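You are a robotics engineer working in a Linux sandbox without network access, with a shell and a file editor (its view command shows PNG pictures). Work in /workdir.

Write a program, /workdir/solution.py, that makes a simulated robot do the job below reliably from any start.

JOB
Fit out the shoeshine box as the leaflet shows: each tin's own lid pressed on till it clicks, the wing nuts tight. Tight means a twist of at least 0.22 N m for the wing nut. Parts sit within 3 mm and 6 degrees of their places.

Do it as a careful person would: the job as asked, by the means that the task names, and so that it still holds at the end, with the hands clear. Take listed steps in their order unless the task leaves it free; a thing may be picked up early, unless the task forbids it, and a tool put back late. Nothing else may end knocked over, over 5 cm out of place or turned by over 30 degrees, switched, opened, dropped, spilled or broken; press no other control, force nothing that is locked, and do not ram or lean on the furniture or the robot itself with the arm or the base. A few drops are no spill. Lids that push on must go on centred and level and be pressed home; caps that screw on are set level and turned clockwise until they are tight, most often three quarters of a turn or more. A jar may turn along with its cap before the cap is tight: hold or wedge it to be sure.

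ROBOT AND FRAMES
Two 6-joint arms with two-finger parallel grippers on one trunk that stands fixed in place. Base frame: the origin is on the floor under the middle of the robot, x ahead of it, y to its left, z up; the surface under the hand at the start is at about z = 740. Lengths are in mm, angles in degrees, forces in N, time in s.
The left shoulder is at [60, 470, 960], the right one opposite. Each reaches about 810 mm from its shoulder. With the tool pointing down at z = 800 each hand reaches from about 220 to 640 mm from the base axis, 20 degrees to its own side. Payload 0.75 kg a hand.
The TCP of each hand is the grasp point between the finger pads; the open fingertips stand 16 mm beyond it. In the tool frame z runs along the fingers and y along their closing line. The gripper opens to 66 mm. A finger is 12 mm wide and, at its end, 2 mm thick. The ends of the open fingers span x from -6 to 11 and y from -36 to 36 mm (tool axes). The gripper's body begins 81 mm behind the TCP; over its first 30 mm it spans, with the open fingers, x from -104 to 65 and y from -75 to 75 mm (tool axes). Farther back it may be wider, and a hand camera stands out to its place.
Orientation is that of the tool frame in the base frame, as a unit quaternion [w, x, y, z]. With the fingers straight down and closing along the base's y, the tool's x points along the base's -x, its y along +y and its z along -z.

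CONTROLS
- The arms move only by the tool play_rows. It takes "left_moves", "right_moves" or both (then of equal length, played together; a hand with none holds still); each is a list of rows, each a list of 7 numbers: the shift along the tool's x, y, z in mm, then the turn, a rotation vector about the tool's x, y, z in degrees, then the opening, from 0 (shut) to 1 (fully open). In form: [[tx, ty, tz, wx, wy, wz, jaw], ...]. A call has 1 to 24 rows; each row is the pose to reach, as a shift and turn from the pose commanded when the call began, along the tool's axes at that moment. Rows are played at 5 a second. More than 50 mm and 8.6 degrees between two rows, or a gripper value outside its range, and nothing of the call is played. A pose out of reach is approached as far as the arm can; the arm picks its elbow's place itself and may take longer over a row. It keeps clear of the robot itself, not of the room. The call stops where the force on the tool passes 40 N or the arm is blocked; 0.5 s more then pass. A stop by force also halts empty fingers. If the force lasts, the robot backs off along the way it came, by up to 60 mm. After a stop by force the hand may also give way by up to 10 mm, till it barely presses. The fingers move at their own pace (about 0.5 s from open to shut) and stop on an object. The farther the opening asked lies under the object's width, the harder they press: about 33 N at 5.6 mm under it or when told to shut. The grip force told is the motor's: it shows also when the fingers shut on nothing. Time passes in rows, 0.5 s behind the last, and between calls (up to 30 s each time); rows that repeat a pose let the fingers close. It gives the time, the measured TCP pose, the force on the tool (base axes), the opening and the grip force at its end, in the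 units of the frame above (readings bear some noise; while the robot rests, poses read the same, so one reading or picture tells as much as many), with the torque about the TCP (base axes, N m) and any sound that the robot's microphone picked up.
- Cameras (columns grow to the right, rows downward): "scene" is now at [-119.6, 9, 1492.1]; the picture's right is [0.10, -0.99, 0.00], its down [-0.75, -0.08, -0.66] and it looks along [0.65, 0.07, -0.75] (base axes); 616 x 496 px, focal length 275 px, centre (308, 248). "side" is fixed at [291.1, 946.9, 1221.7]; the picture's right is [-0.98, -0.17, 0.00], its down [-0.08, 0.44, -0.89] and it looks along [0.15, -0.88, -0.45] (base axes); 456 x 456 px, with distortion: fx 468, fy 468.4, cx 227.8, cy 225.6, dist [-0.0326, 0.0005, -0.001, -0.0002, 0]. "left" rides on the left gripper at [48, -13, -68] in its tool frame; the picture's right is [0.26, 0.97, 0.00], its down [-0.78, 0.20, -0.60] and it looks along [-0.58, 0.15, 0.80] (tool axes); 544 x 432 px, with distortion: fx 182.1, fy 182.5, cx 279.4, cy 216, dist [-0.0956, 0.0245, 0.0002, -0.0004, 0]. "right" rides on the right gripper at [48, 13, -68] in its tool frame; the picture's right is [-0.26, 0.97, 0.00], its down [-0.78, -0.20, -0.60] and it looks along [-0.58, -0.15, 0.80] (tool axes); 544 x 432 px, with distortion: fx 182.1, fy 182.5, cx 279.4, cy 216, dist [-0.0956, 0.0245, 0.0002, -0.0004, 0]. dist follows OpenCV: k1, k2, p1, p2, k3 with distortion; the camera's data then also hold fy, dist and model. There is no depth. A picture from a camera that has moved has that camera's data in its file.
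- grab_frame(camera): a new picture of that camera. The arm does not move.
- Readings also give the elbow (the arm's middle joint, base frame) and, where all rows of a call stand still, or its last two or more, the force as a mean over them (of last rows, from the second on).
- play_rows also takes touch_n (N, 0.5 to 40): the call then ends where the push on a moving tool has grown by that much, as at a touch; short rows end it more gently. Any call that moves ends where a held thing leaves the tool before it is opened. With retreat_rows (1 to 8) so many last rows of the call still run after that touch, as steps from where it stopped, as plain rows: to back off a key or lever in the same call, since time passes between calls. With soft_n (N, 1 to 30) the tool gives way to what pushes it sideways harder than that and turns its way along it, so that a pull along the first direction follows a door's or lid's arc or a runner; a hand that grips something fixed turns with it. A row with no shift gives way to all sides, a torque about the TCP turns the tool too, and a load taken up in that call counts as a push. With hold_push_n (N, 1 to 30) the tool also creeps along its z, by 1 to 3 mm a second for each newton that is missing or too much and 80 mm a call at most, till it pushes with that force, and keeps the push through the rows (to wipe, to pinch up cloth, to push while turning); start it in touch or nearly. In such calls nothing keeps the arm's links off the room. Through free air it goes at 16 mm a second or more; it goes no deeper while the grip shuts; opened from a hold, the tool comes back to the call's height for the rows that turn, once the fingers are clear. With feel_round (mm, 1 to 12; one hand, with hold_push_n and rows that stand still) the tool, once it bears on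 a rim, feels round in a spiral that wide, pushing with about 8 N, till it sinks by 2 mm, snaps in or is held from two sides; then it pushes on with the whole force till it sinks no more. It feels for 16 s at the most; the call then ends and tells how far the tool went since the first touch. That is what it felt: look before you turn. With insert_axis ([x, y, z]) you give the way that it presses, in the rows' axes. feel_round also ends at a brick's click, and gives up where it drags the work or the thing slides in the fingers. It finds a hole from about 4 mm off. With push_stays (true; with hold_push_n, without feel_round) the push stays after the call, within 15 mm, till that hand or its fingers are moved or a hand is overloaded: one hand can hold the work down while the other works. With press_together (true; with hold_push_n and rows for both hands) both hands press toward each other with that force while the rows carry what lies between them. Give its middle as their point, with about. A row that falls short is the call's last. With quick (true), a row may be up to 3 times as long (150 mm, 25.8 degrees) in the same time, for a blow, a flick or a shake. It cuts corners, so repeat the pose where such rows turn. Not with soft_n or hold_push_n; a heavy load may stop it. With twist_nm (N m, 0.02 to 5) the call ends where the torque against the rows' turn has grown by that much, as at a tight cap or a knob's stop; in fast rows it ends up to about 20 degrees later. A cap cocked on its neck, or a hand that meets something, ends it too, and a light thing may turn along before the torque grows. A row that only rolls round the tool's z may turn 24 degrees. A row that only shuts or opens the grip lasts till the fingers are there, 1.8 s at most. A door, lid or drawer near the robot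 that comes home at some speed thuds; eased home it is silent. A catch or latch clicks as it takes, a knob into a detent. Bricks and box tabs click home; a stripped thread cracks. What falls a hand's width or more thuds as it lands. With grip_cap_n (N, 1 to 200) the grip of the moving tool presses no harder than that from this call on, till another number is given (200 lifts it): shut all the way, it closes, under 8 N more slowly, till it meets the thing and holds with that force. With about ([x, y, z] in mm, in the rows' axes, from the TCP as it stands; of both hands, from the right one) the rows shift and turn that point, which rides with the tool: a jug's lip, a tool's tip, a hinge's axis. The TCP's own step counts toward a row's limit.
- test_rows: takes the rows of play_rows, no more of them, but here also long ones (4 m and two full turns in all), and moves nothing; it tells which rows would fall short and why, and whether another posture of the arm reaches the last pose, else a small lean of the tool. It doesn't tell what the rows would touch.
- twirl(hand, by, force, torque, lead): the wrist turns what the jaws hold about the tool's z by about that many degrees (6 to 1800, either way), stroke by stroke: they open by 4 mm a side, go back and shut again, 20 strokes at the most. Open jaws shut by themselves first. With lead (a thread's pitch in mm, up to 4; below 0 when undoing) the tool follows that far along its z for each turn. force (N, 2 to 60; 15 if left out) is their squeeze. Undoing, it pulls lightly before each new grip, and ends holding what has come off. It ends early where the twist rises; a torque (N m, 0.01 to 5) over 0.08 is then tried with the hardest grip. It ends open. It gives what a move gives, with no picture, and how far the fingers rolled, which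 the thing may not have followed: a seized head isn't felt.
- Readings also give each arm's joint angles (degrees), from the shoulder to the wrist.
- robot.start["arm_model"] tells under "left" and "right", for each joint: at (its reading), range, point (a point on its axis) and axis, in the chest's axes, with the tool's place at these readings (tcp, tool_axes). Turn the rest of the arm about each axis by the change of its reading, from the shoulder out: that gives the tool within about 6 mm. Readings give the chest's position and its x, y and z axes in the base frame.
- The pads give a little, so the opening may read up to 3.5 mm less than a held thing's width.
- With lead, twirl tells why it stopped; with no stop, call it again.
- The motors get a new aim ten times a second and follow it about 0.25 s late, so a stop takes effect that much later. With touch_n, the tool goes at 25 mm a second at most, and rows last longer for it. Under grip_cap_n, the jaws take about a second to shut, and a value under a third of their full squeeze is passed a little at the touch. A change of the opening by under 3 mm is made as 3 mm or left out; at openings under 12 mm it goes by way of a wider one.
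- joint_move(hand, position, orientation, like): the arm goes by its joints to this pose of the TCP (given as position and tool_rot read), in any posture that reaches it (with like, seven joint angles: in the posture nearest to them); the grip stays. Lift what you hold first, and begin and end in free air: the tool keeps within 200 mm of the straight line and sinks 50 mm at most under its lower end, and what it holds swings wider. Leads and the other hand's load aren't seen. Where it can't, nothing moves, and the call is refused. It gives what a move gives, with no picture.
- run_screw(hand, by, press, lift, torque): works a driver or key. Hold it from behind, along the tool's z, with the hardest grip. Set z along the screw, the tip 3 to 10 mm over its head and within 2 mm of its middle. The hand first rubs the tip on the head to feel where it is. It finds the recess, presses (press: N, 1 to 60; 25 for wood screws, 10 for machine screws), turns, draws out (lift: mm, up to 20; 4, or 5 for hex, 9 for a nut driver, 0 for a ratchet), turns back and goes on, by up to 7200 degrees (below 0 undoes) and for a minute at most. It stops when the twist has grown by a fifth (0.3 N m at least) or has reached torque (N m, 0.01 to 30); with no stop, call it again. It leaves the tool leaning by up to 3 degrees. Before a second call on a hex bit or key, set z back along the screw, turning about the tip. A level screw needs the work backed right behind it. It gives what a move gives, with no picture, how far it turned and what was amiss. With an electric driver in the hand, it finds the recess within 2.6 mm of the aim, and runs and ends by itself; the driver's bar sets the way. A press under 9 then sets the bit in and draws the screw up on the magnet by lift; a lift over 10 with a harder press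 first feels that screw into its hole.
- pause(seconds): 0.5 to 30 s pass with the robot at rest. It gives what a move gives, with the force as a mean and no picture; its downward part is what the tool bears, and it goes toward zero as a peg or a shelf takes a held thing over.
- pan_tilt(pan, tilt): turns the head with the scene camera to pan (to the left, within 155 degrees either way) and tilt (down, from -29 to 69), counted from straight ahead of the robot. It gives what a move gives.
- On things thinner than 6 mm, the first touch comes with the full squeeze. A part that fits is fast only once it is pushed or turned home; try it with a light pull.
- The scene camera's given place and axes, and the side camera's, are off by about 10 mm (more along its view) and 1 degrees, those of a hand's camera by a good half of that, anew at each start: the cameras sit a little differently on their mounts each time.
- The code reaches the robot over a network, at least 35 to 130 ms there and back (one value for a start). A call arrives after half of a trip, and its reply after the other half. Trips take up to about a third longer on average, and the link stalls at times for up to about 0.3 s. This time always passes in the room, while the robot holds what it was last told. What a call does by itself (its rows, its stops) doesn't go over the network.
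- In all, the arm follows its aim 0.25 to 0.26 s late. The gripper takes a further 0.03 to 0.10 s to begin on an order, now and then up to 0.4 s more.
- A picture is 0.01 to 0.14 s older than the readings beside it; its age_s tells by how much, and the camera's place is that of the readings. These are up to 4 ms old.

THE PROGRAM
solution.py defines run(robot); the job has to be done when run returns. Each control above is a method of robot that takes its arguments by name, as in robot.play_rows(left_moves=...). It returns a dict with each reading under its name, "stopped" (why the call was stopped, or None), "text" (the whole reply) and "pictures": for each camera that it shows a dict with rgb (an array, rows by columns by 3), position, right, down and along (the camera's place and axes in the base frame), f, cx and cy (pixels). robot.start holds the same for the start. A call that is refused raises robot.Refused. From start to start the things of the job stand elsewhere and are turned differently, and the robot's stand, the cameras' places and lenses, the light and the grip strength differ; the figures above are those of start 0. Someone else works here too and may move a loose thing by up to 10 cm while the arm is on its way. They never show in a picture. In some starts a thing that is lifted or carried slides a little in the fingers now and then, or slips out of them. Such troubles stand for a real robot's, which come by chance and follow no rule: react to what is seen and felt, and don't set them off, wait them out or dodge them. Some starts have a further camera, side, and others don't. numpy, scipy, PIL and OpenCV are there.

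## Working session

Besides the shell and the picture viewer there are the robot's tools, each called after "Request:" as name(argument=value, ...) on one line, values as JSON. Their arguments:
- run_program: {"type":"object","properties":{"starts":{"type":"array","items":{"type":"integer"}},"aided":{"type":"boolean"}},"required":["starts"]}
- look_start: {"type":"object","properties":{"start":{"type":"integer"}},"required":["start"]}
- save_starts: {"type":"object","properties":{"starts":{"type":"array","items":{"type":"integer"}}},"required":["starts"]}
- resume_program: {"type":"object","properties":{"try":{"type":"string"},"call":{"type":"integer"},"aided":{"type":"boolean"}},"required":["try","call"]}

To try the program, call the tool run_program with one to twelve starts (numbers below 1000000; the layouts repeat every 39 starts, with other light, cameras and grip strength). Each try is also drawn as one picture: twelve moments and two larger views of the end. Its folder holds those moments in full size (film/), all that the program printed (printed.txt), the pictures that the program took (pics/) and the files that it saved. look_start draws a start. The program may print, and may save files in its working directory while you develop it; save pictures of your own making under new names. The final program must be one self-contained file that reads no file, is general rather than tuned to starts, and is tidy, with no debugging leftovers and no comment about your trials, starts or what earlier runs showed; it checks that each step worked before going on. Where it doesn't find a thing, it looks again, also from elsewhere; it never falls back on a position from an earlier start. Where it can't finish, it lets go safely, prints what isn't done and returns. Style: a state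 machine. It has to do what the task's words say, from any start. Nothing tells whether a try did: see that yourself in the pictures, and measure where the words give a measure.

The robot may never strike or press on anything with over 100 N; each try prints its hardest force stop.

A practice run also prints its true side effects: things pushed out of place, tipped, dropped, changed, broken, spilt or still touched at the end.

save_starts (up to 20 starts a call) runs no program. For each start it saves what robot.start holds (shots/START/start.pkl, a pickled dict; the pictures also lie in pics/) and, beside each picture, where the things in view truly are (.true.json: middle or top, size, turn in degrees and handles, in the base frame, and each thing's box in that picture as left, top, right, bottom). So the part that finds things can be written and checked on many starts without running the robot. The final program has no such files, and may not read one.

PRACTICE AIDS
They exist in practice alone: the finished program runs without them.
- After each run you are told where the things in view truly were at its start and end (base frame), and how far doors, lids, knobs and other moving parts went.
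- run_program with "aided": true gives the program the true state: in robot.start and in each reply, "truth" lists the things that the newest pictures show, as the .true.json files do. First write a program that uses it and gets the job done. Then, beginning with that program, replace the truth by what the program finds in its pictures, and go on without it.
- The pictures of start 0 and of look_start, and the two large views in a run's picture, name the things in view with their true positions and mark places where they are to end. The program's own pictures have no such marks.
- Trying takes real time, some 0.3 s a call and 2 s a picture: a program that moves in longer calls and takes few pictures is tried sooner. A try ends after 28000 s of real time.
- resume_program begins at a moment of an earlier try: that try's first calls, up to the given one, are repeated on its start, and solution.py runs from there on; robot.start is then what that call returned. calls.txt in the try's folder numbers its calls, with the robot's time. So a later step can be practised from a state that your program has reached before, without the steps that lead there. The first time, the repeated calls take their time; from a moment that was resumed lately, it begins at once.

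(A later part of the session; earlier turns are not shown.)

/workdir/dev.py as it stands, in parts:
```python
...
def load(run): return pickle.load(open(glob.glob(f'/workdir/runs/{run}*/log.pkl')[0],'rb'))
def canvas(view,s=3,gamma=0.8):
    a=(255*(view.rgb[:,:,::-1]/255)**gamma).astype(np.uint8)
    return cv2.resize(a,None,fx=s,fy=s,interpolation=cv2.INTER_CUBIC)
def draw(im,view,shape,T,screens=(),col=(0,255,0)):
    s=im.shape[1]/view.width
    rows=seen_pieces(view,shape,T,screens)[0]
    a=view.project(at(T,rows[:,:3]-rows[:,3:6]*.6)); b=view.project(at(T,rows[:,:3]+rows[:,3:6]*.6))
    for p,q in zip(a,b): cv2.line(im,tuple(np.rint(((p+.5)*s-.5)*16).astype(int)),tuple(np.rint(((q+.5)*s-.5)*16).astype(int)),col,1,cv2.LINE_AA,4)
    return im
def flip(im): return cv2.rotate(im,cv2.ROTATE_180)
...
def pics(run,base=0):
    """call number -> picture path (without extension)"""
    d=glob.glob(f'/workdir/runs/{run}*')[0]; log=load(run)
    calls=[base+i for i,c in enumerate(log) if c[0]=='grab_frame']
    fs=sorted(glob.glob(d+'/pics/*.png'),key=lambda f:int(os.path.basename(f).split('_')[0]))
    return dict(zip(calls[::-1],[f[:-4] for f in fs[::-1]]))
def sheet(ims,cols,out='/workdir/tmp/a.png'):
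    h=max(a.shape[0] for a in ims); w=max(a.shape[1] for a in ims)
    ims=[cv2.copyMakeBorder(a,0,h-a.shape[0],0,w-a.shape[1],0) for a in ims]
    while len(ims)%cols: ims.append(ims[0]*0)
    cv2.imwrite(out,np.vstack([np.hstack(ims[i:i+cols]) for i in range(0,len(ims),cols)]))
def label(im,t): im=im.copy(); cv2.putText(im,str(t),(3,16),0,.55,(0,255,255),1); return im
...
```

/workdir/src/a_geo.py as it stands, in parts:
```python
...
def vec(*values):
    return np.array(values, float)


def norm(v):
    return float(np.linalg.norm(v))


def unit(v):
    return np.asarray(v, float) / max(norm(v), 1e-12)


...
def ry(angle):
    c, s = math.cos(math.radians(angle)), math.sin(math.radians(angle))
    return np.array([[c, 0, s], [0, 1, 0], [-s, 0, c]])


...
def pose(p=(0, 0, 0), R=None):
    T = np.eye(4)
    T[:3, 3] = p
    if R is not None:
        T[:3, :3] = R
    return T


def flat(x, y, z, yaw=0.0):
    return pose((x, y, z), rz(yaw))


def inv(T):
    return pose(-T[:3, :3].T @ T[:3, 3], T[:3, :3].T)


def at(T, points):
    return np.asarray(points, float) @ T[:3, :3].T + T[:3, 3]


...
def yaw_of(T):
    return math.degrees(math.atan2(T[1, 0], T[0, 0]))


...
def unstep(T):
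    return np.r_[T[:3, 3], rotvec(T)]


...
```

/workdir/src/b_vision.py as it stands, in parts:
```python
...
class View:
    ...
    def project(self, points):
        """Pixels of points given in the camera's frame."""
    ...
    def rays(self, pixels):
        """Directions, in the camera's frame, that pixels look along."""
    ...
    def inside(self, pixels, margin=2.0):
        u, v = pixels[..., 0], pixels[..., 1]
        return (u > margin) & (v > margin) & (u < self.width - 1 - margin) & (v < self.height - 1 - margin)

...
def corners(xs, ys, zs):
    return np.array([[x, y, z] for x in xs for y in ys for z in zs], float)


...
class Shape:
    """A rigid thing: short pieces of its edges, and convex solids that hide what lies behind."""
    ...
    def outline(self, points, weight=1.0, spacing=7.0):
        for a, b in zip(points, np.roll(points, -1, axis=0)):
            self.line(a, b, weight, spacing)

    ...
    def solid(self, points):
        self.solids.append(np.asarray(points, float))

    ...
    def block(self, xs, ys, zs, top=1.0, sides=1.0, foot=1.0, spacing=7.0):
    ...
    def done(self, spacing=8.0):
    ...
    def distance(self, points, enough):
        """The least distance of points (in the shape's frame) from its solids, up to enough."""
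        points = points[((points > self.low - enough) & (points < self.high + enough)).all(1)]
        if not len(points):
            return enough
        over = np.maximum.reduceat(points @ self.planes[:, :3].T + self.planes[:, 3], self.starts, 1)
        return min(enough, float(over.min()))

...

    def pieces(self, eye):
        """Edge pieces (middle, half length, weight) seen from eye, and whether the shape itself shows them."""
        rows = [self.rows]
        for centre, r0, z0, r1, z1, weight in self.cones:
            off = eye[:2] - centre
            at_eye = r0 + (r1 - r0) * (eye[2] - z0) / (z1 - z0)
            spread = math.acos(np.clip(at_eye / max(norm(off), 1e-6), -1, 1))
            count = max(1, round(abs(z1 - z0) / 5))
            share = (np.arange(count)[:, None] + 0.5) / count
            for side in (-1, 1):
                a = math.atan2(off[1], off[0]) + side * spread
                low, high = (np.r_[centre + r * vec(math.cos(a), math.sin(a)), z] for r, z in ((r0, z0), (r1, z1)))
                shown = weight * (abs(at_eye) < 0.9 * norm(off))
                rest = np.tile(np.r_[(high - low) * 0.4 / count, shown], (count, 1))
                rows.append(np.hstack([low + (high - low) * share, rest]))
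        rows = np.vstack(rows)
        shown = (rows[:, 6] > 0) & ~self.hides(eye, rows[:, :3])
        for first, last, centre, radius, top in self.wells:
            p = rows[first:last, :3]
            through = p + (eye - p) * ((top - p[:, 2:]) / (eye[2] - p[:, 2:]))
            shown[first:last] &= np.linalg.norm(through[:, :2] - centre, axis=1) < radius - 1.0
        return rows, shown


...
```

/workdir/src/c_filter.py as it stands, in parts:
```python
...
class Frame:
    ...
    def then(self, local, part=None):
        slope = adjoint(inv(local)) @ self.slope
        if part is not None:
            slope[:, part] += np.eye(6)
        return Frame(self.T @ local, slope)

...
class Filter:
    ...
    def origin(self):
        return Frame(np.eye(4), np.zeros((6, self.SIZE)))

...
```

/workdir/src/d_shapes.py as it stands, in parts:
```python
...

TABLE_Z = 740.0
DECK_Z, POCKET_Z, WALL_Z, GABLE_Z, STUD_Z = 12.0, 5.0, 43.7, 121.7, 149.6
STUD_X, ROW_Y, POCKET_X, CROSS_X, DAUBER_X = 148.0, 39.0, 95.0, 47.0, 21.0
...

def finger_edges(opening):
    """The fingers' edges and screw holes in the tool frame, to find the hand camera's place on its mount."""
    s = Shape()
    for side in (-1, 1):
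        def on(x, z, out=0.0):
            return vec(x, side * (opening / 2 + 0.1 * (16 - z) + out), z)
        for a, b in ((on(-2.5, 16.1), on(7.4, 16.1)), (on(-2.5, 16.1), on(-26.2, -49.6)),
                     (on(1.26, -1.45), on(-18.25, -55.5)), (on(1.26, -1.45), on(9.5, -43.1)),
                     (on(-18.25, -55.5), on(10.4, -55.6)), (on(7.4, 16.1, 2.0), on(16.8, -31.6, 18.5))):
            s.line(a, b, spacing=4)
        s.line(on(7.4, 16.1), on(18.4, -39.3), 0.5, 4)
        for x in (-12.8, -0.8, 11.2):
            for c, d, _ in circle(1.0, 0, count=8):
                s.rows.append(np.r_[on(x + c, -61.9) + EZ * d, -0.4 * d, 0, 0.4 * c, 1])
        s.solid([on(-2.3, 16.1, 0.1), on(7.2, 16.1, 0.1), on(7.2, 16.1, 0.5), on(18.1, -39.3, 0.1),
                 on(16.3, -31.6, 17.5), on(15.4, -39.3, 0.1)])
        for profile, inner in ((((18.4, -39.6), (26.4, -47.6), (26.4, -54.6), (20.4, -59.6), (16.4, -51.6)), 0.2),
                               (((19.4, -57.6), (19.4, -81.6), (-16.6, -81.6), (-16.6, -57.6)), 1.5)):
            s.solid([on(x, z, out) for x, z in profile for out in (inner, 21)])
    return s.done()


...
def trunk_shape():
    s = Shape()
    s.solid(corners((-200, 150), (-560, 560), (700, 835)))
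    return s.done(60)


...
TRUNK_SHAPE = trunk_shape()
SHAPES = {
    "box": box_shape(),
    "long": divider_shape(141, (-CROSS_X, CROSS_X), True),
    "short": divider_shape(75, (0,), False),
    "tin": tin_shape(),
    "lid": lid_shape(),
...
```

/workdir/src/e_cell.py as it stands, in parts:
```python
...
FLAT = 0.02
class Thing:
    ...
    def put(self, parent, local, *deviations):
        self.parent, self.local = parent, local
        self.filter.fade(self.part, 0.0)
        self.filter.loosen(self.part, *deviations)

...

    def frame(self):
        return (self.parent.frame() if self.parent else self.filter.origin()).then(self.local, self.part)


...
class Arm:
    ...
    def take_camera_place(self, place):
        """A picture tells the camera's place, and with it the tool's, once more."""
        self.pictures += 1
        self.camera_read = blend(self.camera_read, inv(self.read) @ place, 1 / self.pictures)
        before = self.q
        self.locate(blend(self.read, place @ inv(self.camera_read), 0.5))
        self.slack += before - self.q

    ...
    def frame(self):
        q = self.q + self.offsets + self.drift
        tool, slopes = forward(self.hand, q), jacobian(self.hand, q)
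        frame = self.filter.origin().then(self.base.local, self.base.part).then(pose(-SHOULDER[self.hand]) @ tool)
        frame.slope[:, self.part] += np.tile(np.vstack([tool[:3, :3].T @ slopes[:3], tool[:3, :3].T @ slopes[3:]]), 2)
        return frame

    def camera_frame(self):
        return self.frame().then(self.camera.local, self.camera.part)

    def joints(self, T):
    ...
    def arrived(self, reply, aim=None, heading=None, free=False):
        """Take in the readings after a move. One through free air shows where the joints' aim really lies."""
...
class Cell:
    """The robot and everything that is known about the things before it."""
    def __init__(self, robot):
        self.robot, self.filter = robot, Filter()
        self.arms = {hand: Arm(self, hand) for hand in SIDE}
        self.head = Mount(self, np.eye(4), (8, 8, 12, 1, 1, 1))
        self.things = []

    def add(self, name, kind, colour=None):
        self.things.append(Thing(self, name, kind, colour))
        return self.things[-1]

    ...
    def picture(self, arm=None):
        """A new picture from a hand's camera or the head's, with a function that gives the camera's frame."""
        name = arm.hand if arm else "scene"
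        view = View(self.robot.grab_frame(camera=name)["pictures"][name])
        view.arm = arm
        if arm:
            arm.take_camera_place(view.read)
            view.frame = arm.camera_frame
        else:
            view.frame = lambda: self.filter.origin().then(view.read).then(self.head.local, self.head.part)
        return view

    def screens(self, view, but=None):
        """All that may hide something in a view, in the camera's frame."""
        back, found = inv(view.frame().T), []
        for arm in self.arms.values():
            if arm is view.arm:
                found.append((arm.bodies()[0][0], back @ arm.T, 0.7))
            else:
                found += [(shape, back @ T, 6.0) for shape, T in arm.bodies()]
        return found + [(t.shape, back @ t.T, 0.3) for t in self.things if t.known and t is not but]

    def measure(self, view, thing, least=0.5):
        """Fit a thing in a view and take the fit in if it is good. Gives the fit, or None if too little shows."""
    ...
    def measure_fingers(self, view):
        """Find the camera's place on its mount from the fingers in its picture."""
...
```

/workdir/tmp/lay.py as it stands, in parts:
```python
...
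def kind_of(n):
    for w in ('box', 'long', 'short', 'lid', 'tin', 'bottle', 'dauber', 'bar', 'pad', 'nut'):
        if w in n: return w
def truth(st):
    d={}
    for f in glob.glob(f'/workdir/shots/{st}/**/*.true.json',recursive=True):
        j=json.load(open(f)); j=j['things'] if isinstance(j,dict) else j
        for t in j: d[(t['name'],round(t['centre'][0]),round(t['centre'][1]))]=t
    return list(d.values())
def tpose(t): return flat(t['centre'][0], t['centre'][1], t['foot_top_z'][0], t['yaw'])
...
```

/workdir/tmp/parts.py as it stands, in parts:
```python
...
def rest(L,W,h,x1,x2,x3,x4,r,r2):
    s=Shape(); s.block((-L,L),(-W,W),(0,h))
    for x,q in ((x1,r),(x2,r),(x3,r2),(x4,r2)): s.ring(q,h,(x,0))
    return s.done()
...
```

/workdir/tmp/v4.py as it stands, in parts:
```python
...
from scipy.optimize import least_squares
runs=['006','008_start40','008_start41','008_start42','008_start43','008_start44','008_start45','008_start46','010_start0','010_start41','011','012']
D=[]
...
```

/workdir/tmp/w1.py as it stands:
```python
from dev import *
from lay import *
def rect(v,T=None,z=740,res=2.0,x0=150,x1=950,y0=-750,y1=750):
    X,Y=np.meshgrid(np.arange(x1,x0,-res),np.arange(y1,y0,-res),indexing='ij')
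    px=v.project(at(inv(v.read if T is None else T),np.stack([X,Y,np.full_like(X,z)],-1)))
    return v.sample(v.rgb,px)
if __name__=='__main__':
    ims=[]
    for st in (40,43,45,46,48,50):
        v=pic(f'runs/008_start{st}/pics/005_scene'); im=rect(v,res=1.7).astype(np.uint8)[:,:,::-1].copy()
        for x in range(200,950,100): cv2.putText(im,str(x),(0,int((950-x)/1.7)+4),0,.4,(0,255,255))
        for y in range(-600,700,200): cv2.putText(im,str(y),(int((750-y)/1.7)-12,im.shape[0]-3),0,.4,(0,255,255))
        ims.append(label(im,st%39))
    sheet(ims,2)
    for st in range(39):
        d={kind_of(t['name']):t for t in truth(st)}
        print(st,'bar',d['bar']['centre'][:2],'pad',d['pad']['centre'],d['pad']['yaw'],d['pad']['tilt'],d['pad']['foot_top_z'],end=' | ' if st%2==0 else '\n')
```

View /workdir/tmp/a.png

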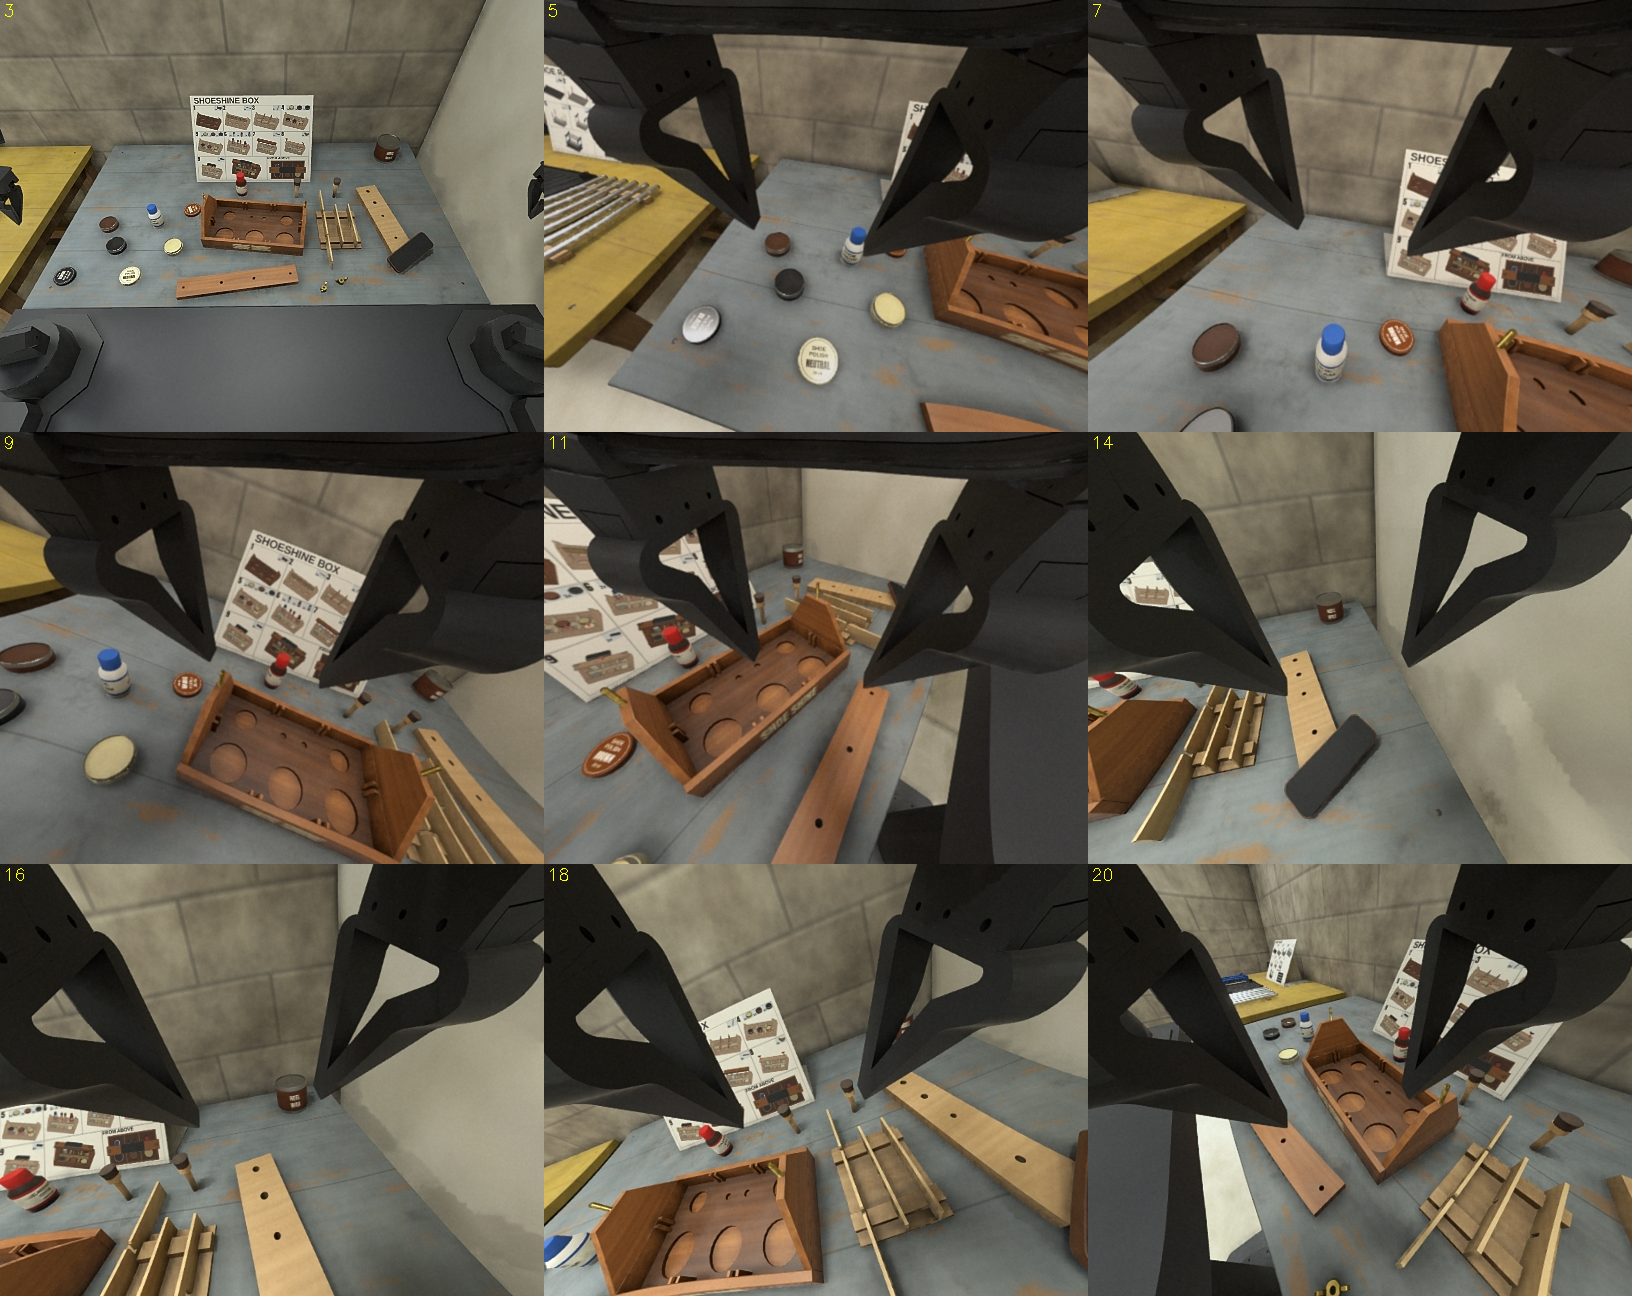

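```bash
cd /workdir && cat > tmp/rep.py <<'E'
from dev import *
from lay import truth,tpose,kind_of
def rawpic(path):
    d=json.load(open(path+'.json')); d['rgb']=cv2.imread(path+'.png')[:,:,::-1]; return d
class Replay:
    """returns the logged replies of a run in order"""
    def __init__(s,run):
        s.log=load(run); s.P=pics(run); s.dir=glob.glob(f'/workdir/runs/{run}*')[0]; s.n=0
        s.start=dict(s.log[0][2]); s.start['pictures']={k:rawpic(f'{s.dir}/pics/000_{k}') for k in ('left','right','scene')}
    def next(s):
        s.n+=1; name,k,o=s.log[s.n]; o=dict(o)
        if name=='grab_frame': o['pictures']={k['camera']:rawpic(s.P[s.n])}
        return o
    def __getattr__(s,n): return lambda **k: s.next()
    def peek(s): return s.log[s.n+1][:2] if s.n+1<len(s.log) else (None,None)
def walk(run,cell=None):
    """yields (cell, view) for each picture of a run"""
    r=Replay(run); cell=Cell(r)
    while True:
        name,k=r.peek()
        if name is None: return
        if name=='grab_frame': yield cell,cell.picture(cell.arms.get(k['camera']))
        else:
            o=r.next()
            for a in cell.arms.values():
                if a.hand+'_moves' in k: a.arrived(o)
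RUNS=sorted(os.path.basename(d) for d in glob.glob('/workdir/runs/026_*'))+sorted(os.path.basename(d) for d in glob.glob('/workdir/runs/008_*'))
def lay_of(run): return int(run.split('start')[1])%39
E
cat > tmp/t1.py <<'E'
from rep import *
from w1 import rect
ims=[]
for run in RUNS[:3]+['008_start43']:
    cell,v=next(walk(run))
    for t in truth(lay_of(run)):
        th=cell.add(t['name'],kind_of(t['name'])); th.put(None,tpose(t),.4,.4,FLAT,FLAT,FLAT,.4)
    r=[cell.measure(v,t) for t in cell.things if t.kind in('box','bar','tin','lid')]
    print(run,['%.2f'%f.score for f in r if f],unstep(cell.head.local))
    im=rect(v,v.frame().T,res=1.7,x0=150,x1=1150).astype(np.uint8)[:,:,::-1].copy()
    for x in range(200,1150,100): cv2.putText(im,'-'+str(x),(0,int((1150-x)/1.7)+4),0,.4,(0,255,255))
    for y in range(-700,800,100): cv2.putText(im,'|'+str(y),(int((750-y)/1.7)-2,im.shape[0]-3),0,.4,(0,255,255))
    ims.append(label(im,lay_of(run)))
sheet(ims,2)
E
./py tmp/t1.py
```

```text
026_start100 ['0.82', '0.81', '0.82', '0.68', '0.94', '0.83', '0.85', '0.72'] [ -5.24  -5.94 -19.19   0.86  -0.56   0.33]
026_start101 ['0.79', '0.78', '0.82', '0.71', '0.94', '0.76', '0.85', '0.74'] [-3.74 -3.82 12.71  0.45 -0.26  0.44]
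026_start103 ['0.80', '0.81', '0.86', '0.73', '0.94', '0.83', '0.81', '0.74'] [-3.   -0.61 22.76  0.48  0.96 -0.63]
008_start43 ['0.80', '0.81', '0.81', '0.76', '0.96', '0.82', '0.84', '0.73'] [-2.76 -4.1   1.73  0.08 -0.38  0.12]
```

View /workdir/tmp/a.png

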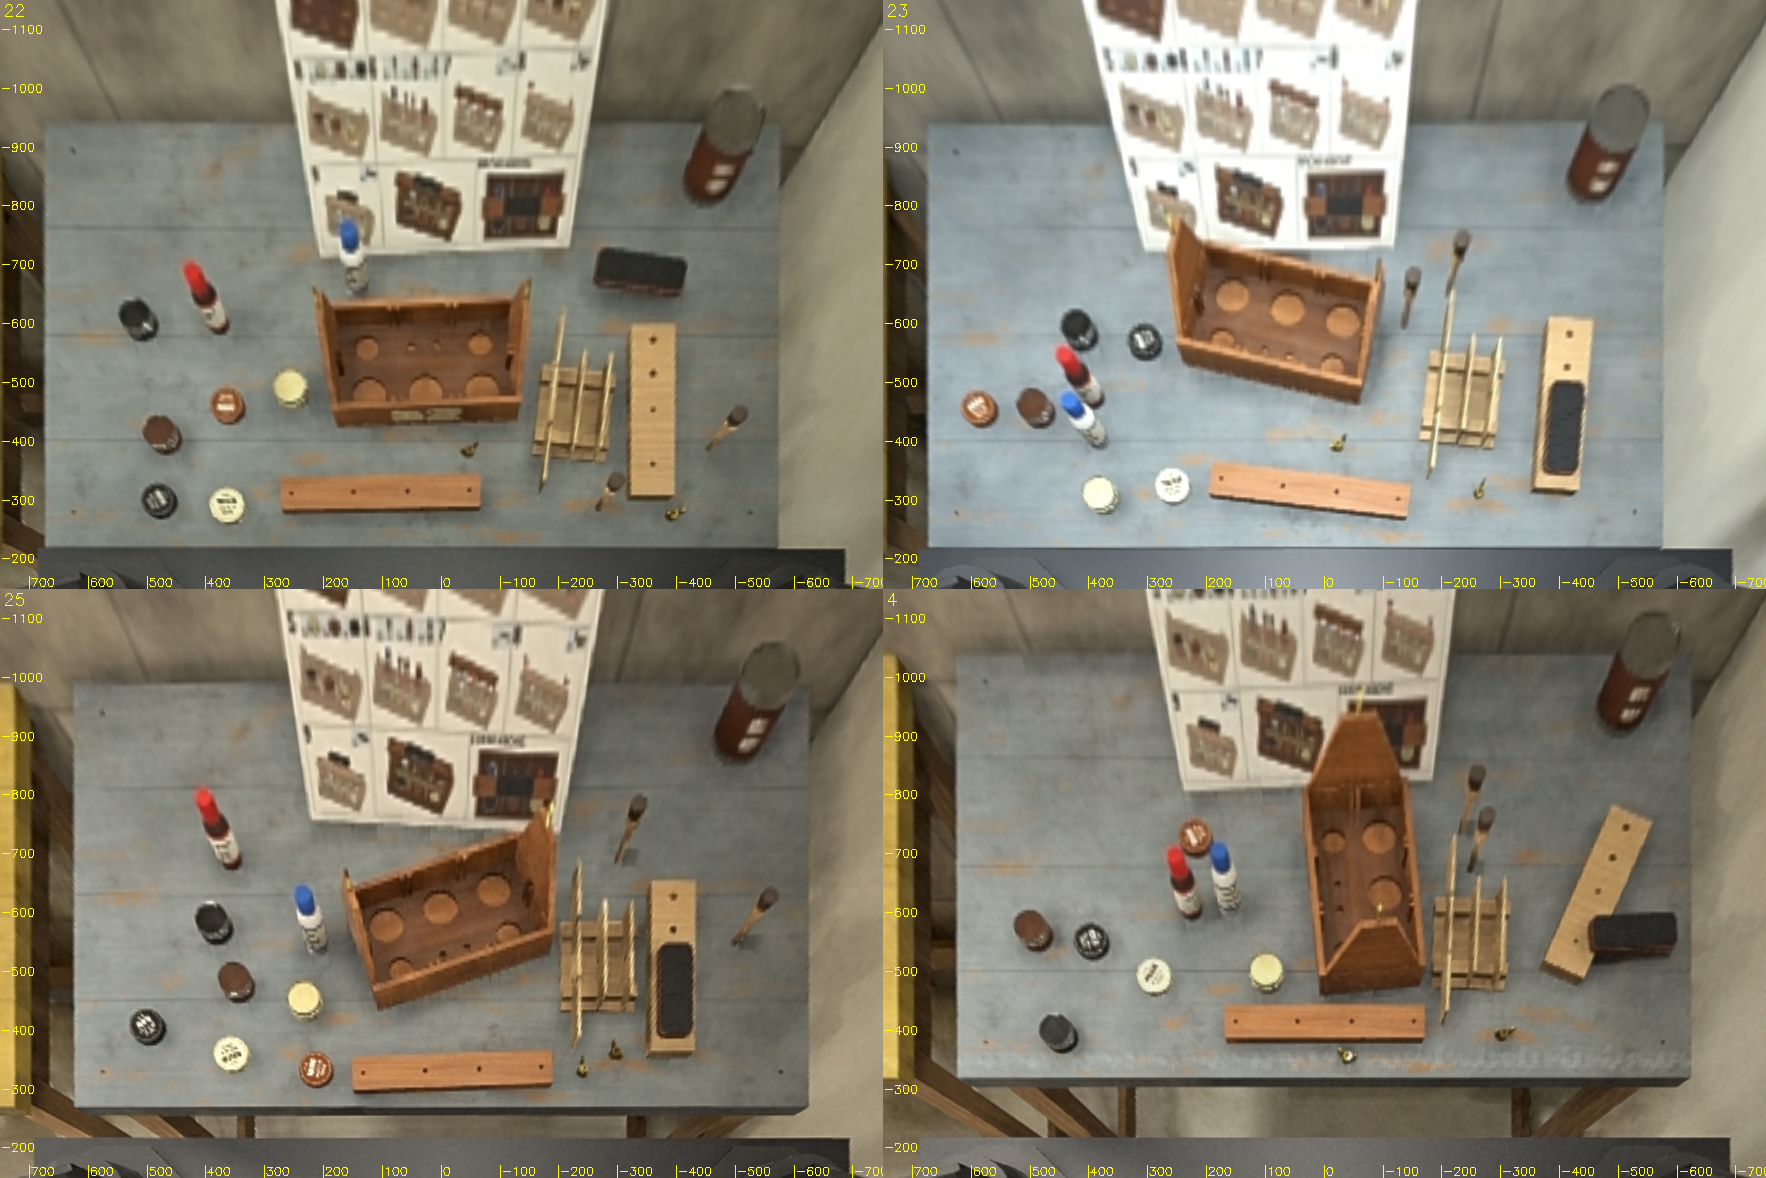

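```bash
cd /workdir && ./py - <<'E'
import re
s=open('src/e_cell.py').read()
s=s.replace('''    def frame(self):
        q = self.q + self.offsets + self.drift
''','''    def frame(self, q=None):
        q = (self.q if q is None else q) + self.offsets + self.drift
''').replace('''    def camera_frame(self):
        return self.frame().then(self.camera.local, self.camera.part)
''','''    def camera_frame(self, q):
        return self.frame(q).then(self.camera.local, self.camera.part)
''').replace('''            view.frame = arm.camera_frame
''','''            view.frame = functools.partial(arm.camera_frame, arm.q)
''').replace("(8, 8, 12, 1, 1, 1)","(7, 7, 15, 0.9, 0.9, 0.9)").replace('''        view.arm = arm
        if arm:
            arm.take_camera_place(view.read)
''','''        view.arm = arm
        if arm:
            arm.take_camera_place(view.read)
''').replace('''            view.frame = lambda: self.filter.origin().then(view.read).then(self.head.local, self.head.part)
''','''            view.frame = lambda: self.filter.origin().then(view.read).then(self.head.local, self.head.part)
        view.postures = {other: (other.q, other.width) for other in self.arms.values()}
''').replace('''        for arm in self.arms.values():
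            if arm is view.arm:
                found.append((arm.bodies()[0][0], back @ arm.T, 0.7))
            else:
                found += [(shape, back @ T, 6.0) for shape, T in arm.bodies()]
''','''        for arm, posture in view.postures.items():
            bodies = [(shape, back @ T, 0.7 if arm is view.arm else 6.0) for shape, T in arm.bodies(*posture)]
            found += bodies[:1] if arm is view.arm else bodies
''')
open('src/e_cell.py','w').write(s)
E
cat > tmp/t2.py <<'E'
from rep import *
def calibrated(run):
    views=[]
    for cell,v in walk(run):
        if not views:
            for t in truth(lay_of(run)):
                th=cell.add(t['name'],kind_of(t['name'])); th.put(None,tpose(t),.4,.4,FLAT,FLAT,FLAT,.4)
            cell.things=[t for t in cell.things if t.kind!='pad']
        if v.arm: cell.measure_fingers(v)
        v.fits=[cell.measure(v,t) for t in cell.things if t.kind in('box','bar','tin','lid','bottle')]
        views.append(v)
    return cell,views
if __name__=='__main__':
    cell,V=calibrated('026_start81')
    for v in V: print(['%.2f'%f.score if f else '-' for f in v.fits])
    def ray(v,px,fl=False,off=(0,0)):
        px=vec(*px)-off
        if fl: px=vec(543,431)-px
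        T=v.frame().T; return T[:3,3],T[:3,:3]@v.rays(px)
    def tri(*rays):
        A=sum(np.eye(3)-np.outer(unit(d),unit(d)) for o,d in rays); b=sum((np.eye(3)-np.outer(unit(d),unit(d)))@o for o,d in rays); return np.linalg.solve(A,b)
    S=(-36,-40)
    print('top left',tri(ray(V[0],(190,96),0,S),ray(V[2],(1406,149),1,(1088,0)),ray(V[3],(253,530),1,(0,432))))
    print('bot left',tri(ray(V[0],(197,181),0,S),ray(V[2],(1388,275),1,(1088,0))))
    print('top right',tri(ray(V[0],(314,95),0,S),ray(V[7],(768,989),1,(544,864))))
    print('bot right',tri(ray(V[0],(310,181),0,S),ray(V[2],(1560,301),1,(1088,0)),ray(V[7],(816,1104),1,(544,864))))
    print('can top',tri(ray(V[0],(388,141),0,S),ray(V[6],(291,1082),1,(0,864)),ray(V[4],(793,548),1,(544,432))))
    pl=[]
    for v,a,b,fl,off in ((V[0],(486,0),(428,128),0,S),(V[5],(1374,440),(1378,600),1,(1088,432)),(V[4],(803,480),(802,530),1,(544,432))):
        o,d=ray(v,a,fl,off); n=unit(np.cross(d,ray(v,b,fl,off)[1])); pl.append((n,n@o))
    for z in (800,1000): print('corner',np.linalg.lstsq(np.array([n[:2] for n,_ in pl]),np.array([c-n[2]*z for n,c in pl]),rcond=None)[0])
E
./py tmp/t2.py
```

```text
['0.88', '0.82', '0.84', '0.76', '0.75', '0.72', '0.95', '0.80', '0.80', '0.78']
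['0.86', '0.66', '0.74', '0.50', '0.70', '-', '0.96', '0.58', '0.78', '0.62']
['0.81', '0.70', '0.76', '-', '0.67', '0.56', '-', '-', '0.69', '-']
['0.81', '0.71', '0.70', '0.63', '0.62', '0.60', '-', '-', '0.68', '-']
['0.84', '-', '-', '0.75', '-', '0.64', '0.95', '-', '0.61', '-']
['0.92', '-', '-', '-', '-', '0.72', '-', '-', '-', '-']
['0.83', '-', '-', '-', '-', '0.68', '-', '-', '-', '-']
['0.86', '-', '-', '-', '0.69', '0.74', '-', '-', '-', '-']
['0.87', '0.88', '0.82', '0.75', '0.81', '0.71', '0.97', '-', '-', '-']
top left [ 848.75  278.75 1004.36]
bot left [696.87 280.31 748.73]
top right [ 834.15 -139.51 1006.49]
bot right [ 691.18 -138.38  743.29]
can top [ 840.08 -451.05  812.98]
corner [ 961.27 -657.53]
corner [ 945.06 -649.92]
```

```bash
cd /workdir && cat > tmp/t3.py <<'E'
from t2 import *
cell,V=calibrated('026_start81')
ims=[]
s=Shape(); s.block((-150,150),(-560,560),(700,835)); s.done()
for k in (0,4,8):
    v=V[k]; im=canvas(v,1.5,0.6); draw(im,v,s,inv(v.frame().T))
    ims.append(flip(im) if k else im)
v=pic('runs/026_start81/pics/000_side'); im=canvas(v,1.6,0.6); draw(im,v,s,inv(v.read)); ims.append(im)
sheet(ims,2)
E
./py tmp/t3.py
```

```text
(no output)
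```

View /workdir/tmp/a.png

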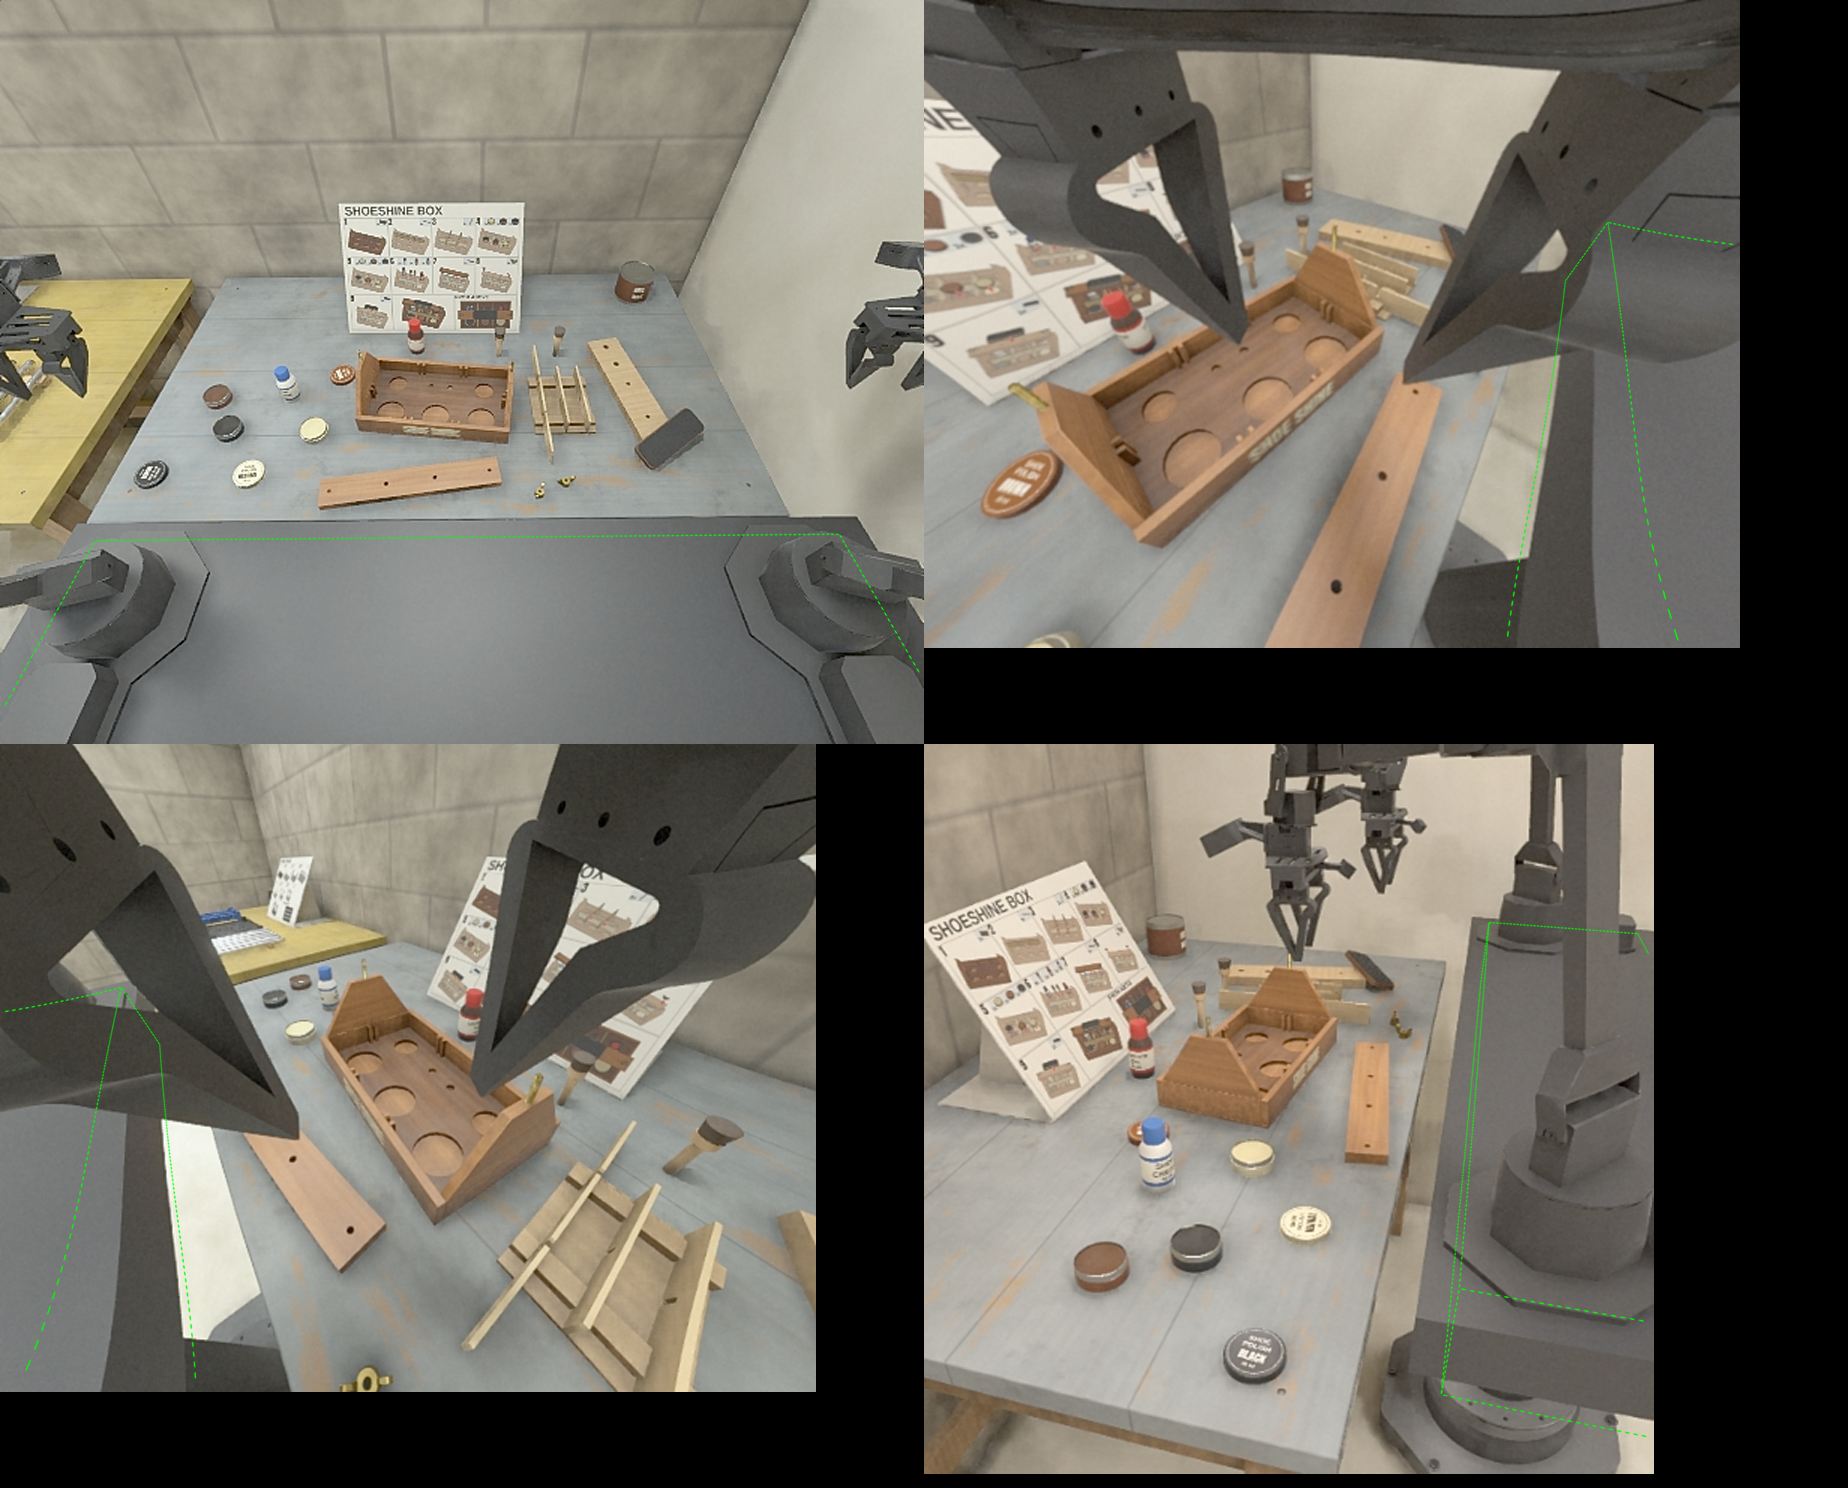

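```bash
cd /workdir && ./py - <<'E'
s=open('src/d_shapes.py').read()
s=s.replace("corners((-200, 150), (-560, 560), (700, 835))","corners((-200, 176), (-602, 602), (700, 833))")
s=s.replace('''def finger_edges(opening):''','''def table_shape():
    """The edges of its top, and the room beside and behind it, which the arms keep out of."""
    s = Shape()
    s.outline(corners((-TABLE_HALF[0], TABLE_HALF[0]), (-TABLE_HALF[1], TABLE_HALF[1]), [0])[[0, 1, 3, 2]], spacing=30)
    for side in (-1, 1):
        s.solid(corners((-600, 500), side * (TABLE_HALF[1] + vec(70, 200)), (0, 700)))
    s.solid(corners((TABLE_HALF[0], 500), (-700, 700), (0, 700)))
    return s.done(400)


def leaflet_shape():
    """Origin under the middle of its lower edge; it leans back along x."""
    s = Shape()
    sheet = at(pose((0, 0, 4), ry(30)), corners((0, 3), (-210, 210), (0, 297)))
    s.solid(sheet)
    s.outline(sheet[[0, 1, 3, 2]], spacing=20)
    return s.done(20)


def finger_edges(opening):''').replace('''TABLE_Z = 740.0
''','''TABLE_Z, TABLE_HALF = 740.0, vec(360, 625)
''').replace('''SHAPES = {
''','''SHAPES = {
    "table": table_shape(),
    "leaflet": leaflet_shape(),
''')
open('src/d_shapes.py','w').write(s)
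s=open('src/b_vision.py').read()
s=s.replace('''    def pieces(self, eye):''','''    def depths(self, eye, rays, grow):
        """How far each ray from eye runs till it meets this shape, in its own lengths."""
        slope = (rays @ self.planes[:, :3].T).astype(np.float32)
        cross = (grow - self.planes[:, :3] @ eye - self.planes[:, 3]).astype(np.float32) / (slope + 1e-9)
        enter = np.maximum.reduceat(np.where(slope < 0, cross, 0), self.starts, 1)
        leave = np.minimum.reduceat(np.where(slope < 0, np.inf, cross), self.starts, 1)
        return np.where(enter < leave, enter, np.inf).min(1)

    def pieces(self, eye):''')
open('src/b_vision.py','w').write(s)
E
cat > src/d_skins.py <<'E'


# ---------------------------------------------------------------- finding things by their colours

# Each paint beside the table's: log lightness, red over green, green over blue; then the spread of each.
PAINTS = {
    "table": (0, 0, 0, 0.2, 0.05, 0.05),
}
PAINT_NAMES = list(PAINTS)


class Skin:
    """Painted spots on a thing as it rests, and bare spots round it that must not look like it."""

    def __init__(self, kind, bands, top=None, rest=None, count=90, halo=6.0):
        self.rest = np.eye(4) if rest is None else rest
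        shape, random = SHAPES[kind], np.random.default_rng(1)
        hulls = [ConvexHull(solid) for solid in shape.solids]
        faces = np.vstack([hull.points[hull.simplices] for hull in hulls])
        normals = np.vstack([hull.equations[:, :3] for hull in hulls])
        areas = np.linalg.norm(np.cross(faces[:, 1] - faces[:, 0], faces[:, 2] - faces[:, 0]), axis=1)
        areas *= np.maximum(0, 1 + 1.5 * normals @ self.rest[2, :3])
        drawn = random.choice(len(faces), 6 * count, p=areas / areas.sum())
        points, normals = np.einsum("nk,nkd->nd", random.dirichlet([1.3] * 3, len(drawn)), faces[drawn]), normals[drawn]
        outside = np.flatnonzero([shape.distance(p[None], 1) > 0.2 for p in points + 0.5 * normals])[:count]
        points, normals = points[outside], normals[outside]
        self.paints = [top if top and n[2] > 0.9 else next(paint for height, paint in bands if p[2] <= height + 0.01)
                       for p, n in zip(points, normals)]
        self.points, self.normals = at(self.rest, points), normals @ self.rest[:3, :3].T
        body = at(self.rest, shape.points)
        hull = ConvexHull(body[:, :2])
        sides = body[hull.simplices, :2]
        lengths = np.linalg.norm(sides[:, 0] - sides[:, 1], axis=1)
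        drawn = random.choice(len(sides), len(points), p=lengths / lengths.sum())
        outward, behind = hull.equations[drawn, :2], np.arange(len(drawn)) % 2
        rim = np.einsum("nk,nkd->nd", random.dirichlet([1, 1], len(drawn)), sides[drawn]) + halo * outward
        self.halo = np.column_stack([rim, behind * body[:, 2].max()])
        self.halo_normals = np.column_stack([outward * (1 - 2 * behind[:, None]), 0 * behind])


class Sight:
    """A view made ready for a search: its colours beside the table's, and how far it sees past known things."""

    def __init__(self, view, screens):
        self.view, self.eye = view, view.frame().T
        self.rays = view.rays(np.stack(np.meshgrid(np.arange(0, view.width, 3), np.arange(0, view.height, 3)), -1))
        self.depth = np.full(self.rays.shape[:2], np.inf, np.float32)
        for screen in screens:
            self.cover(*screen)
        sinking = self.rays @ self.eye[2, :3]
        reach = (self.eye[2, 3] - TABLE_Z) / np.maximum(-sinking, 1e-3)
        spots = at(self.eye, self.rays * reach[..., None])
        bare = (reach < self.depth) & (abs(spots[..., 0] - 510) < 190) & (abs(spots[..., 1]) < 570)
        tone = np.log(view.tone + 0.04)
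        self.usable = bare.sum() > 60
        tone -= np.median(tone[::3, ::3][bare if self.usable else sinking < 2], axis=0)
        self.colours = tone @ np.array([[1 / 3, 1, 0], [1 / 3, -1, 1], [1 / 3, 0, -1]], np.float32)

    def cover(self, shape, T, margin):
        """Put in a known shape at the pose T (camera's frame)."""
        middle, back = at(T, shape.middle), inv(T)
        across = np.linalg.norm(np.cross(self.rays, middle), axis=2) / np.linalg.norm(self.rays, axis=2)
        near = across < shape.radius + 3 * margin
        if near.any():
            found = shape.depths(back[:3, 3], self.rays[near] @ back[:3, :3].T, margin)
            self.depth[near] = np.minimum(self.depth[near], found)

    def read(self, points):
        """The colours at points (base frame), and which of them can be seen."""
        points = at(inv(self.eye), points)
        pixels = self.view.project(points)
        seen = (points[..., 2] > 12) & self.view.inside(pixels)
        u, v = np.moveaxis(np.where(seen[..., None], pixels + 0.5, 0).astype(np.int32), -1, 0)
        return self.colours[v, u], seen & (points[..., 2] < self.depth[(v + 1) // 3, (u + 1) // 3])
E
cat > tmp/t4.py <<'E'
from t2 import *
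for run in RUNS[:12]:
    cell,V=calibrated(run); t=cell.add('table','table'); t.put(None,flat(630,0,740),50,40,FLAT,FLAT,FLAT,1.5)
    l=cell.add('leaflet','leaflet')
    v=V[0]; 
    f=cell.measure(v,t); l.put(None,t.T@flat(130,20,0),25,50,FLAT,FLAT,FLAT,3); t.kind='x'
    r=[cell.measure(v,l) for v in V]
    print(run,'%.2f'%f.score,t.T[:3,3],'%.1f'%yaw_of(t.T),['%.2f'%f.score if f else '-' for f in r],(inv(t.T)@l.T)[:2,3],'%.1f'%yaw_of(l.T))
E
./py tmp/t4.py
```

```text
026_start100 0.86 [580.77  50.54 740.  ] -0.1 ['0.80', '0.95', '0.93', '0.81', '0.85', '0.97', '0.90', '0.88', '0.92'] [134.3  -56.61] 2.0
026_start101 0.86 [580.24  50.07 740.  ] -0.0 ['0.76', '0.93', '0.90', '0.73', '-', '-', '0.97', '0.85', '0.93'] [139.8   42.82] 0.2
026_start103 0.84 [630.09   0.62 740.  ] -0.0 ['0.79', '-', '0.93', '0.91', '0.95', '0.98', '0.91', '0.91', '0.94'] [109.83   8.83] -3.2
026_start81 0.82 [580.37  50.43 740.  ] 0.1 ['0.73', '0.93', '0.87', '0.87', '0.91', '-', '0.98', '0.77', '0.94'] [116.13  20.91] -0.7
026_start84 0.83 [579.96 -49.06 740.  ] -0.1 ['0.80', '-', '0.97', '0.90', '0.88', '0.85', '0.89', '0.86', '0.93'] [106.03 -28.39] -1.1
026_start89 0.83 [580.93  50.79 740.  ] 0.0 ['0.80', '-', '0.93', '0.90', '0.95', '0.97', '0.94', '0.89', '0.95'] [ 89.65 -99.93] 8.8
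026_start90 0.76 [616.39   0.32 740.  ] 0.0 ['0.74', '0.93', '0.90', '0.92', '0.91', '0.95', '0.93', '0.92', '0.95'] [143.24   4.69] 0.9
026_start91 0.83 [629.38   0.19 740.  ] 0.0 ['0.78', '0.95', '0.94', '0.82', '0.94', '0.93', '0.89', '0.91', '0.98'] [115.85 -27.07] 1.0
026_start93 0.85 [580.63  50.99 740.  ] -0.1 ['0.71', '0.92', '0.53', '0.78', '-', '-', '0.90', '0.83', '0.87'] [142.97  14.27] 0.2
026_start96 0.80 [630.06   0.82 740.  ] -0.0 ['0.74', '0.89', '0.88', '0.72', '0.96', '0.95', '0.86', '0.85', '0.91'] [123.04 121.43] -0.1
026_start98 0.86 [630.23  50.06 740.  ] 0.0 ['0.79', '0.93', '0.88', '0.90', '0.97', '0.97', '0.94', '0.95', '0.96'] [129.33 -35.47] 3.5
026_start99 0.84 [629.96  50.25 740.  ] -0.0 ['0.75', '-', '0.94', '0.87', '0.96', '0.84', '0.85', '0.81', '0.96'] [ 94.6  -69.18] 1.0
```

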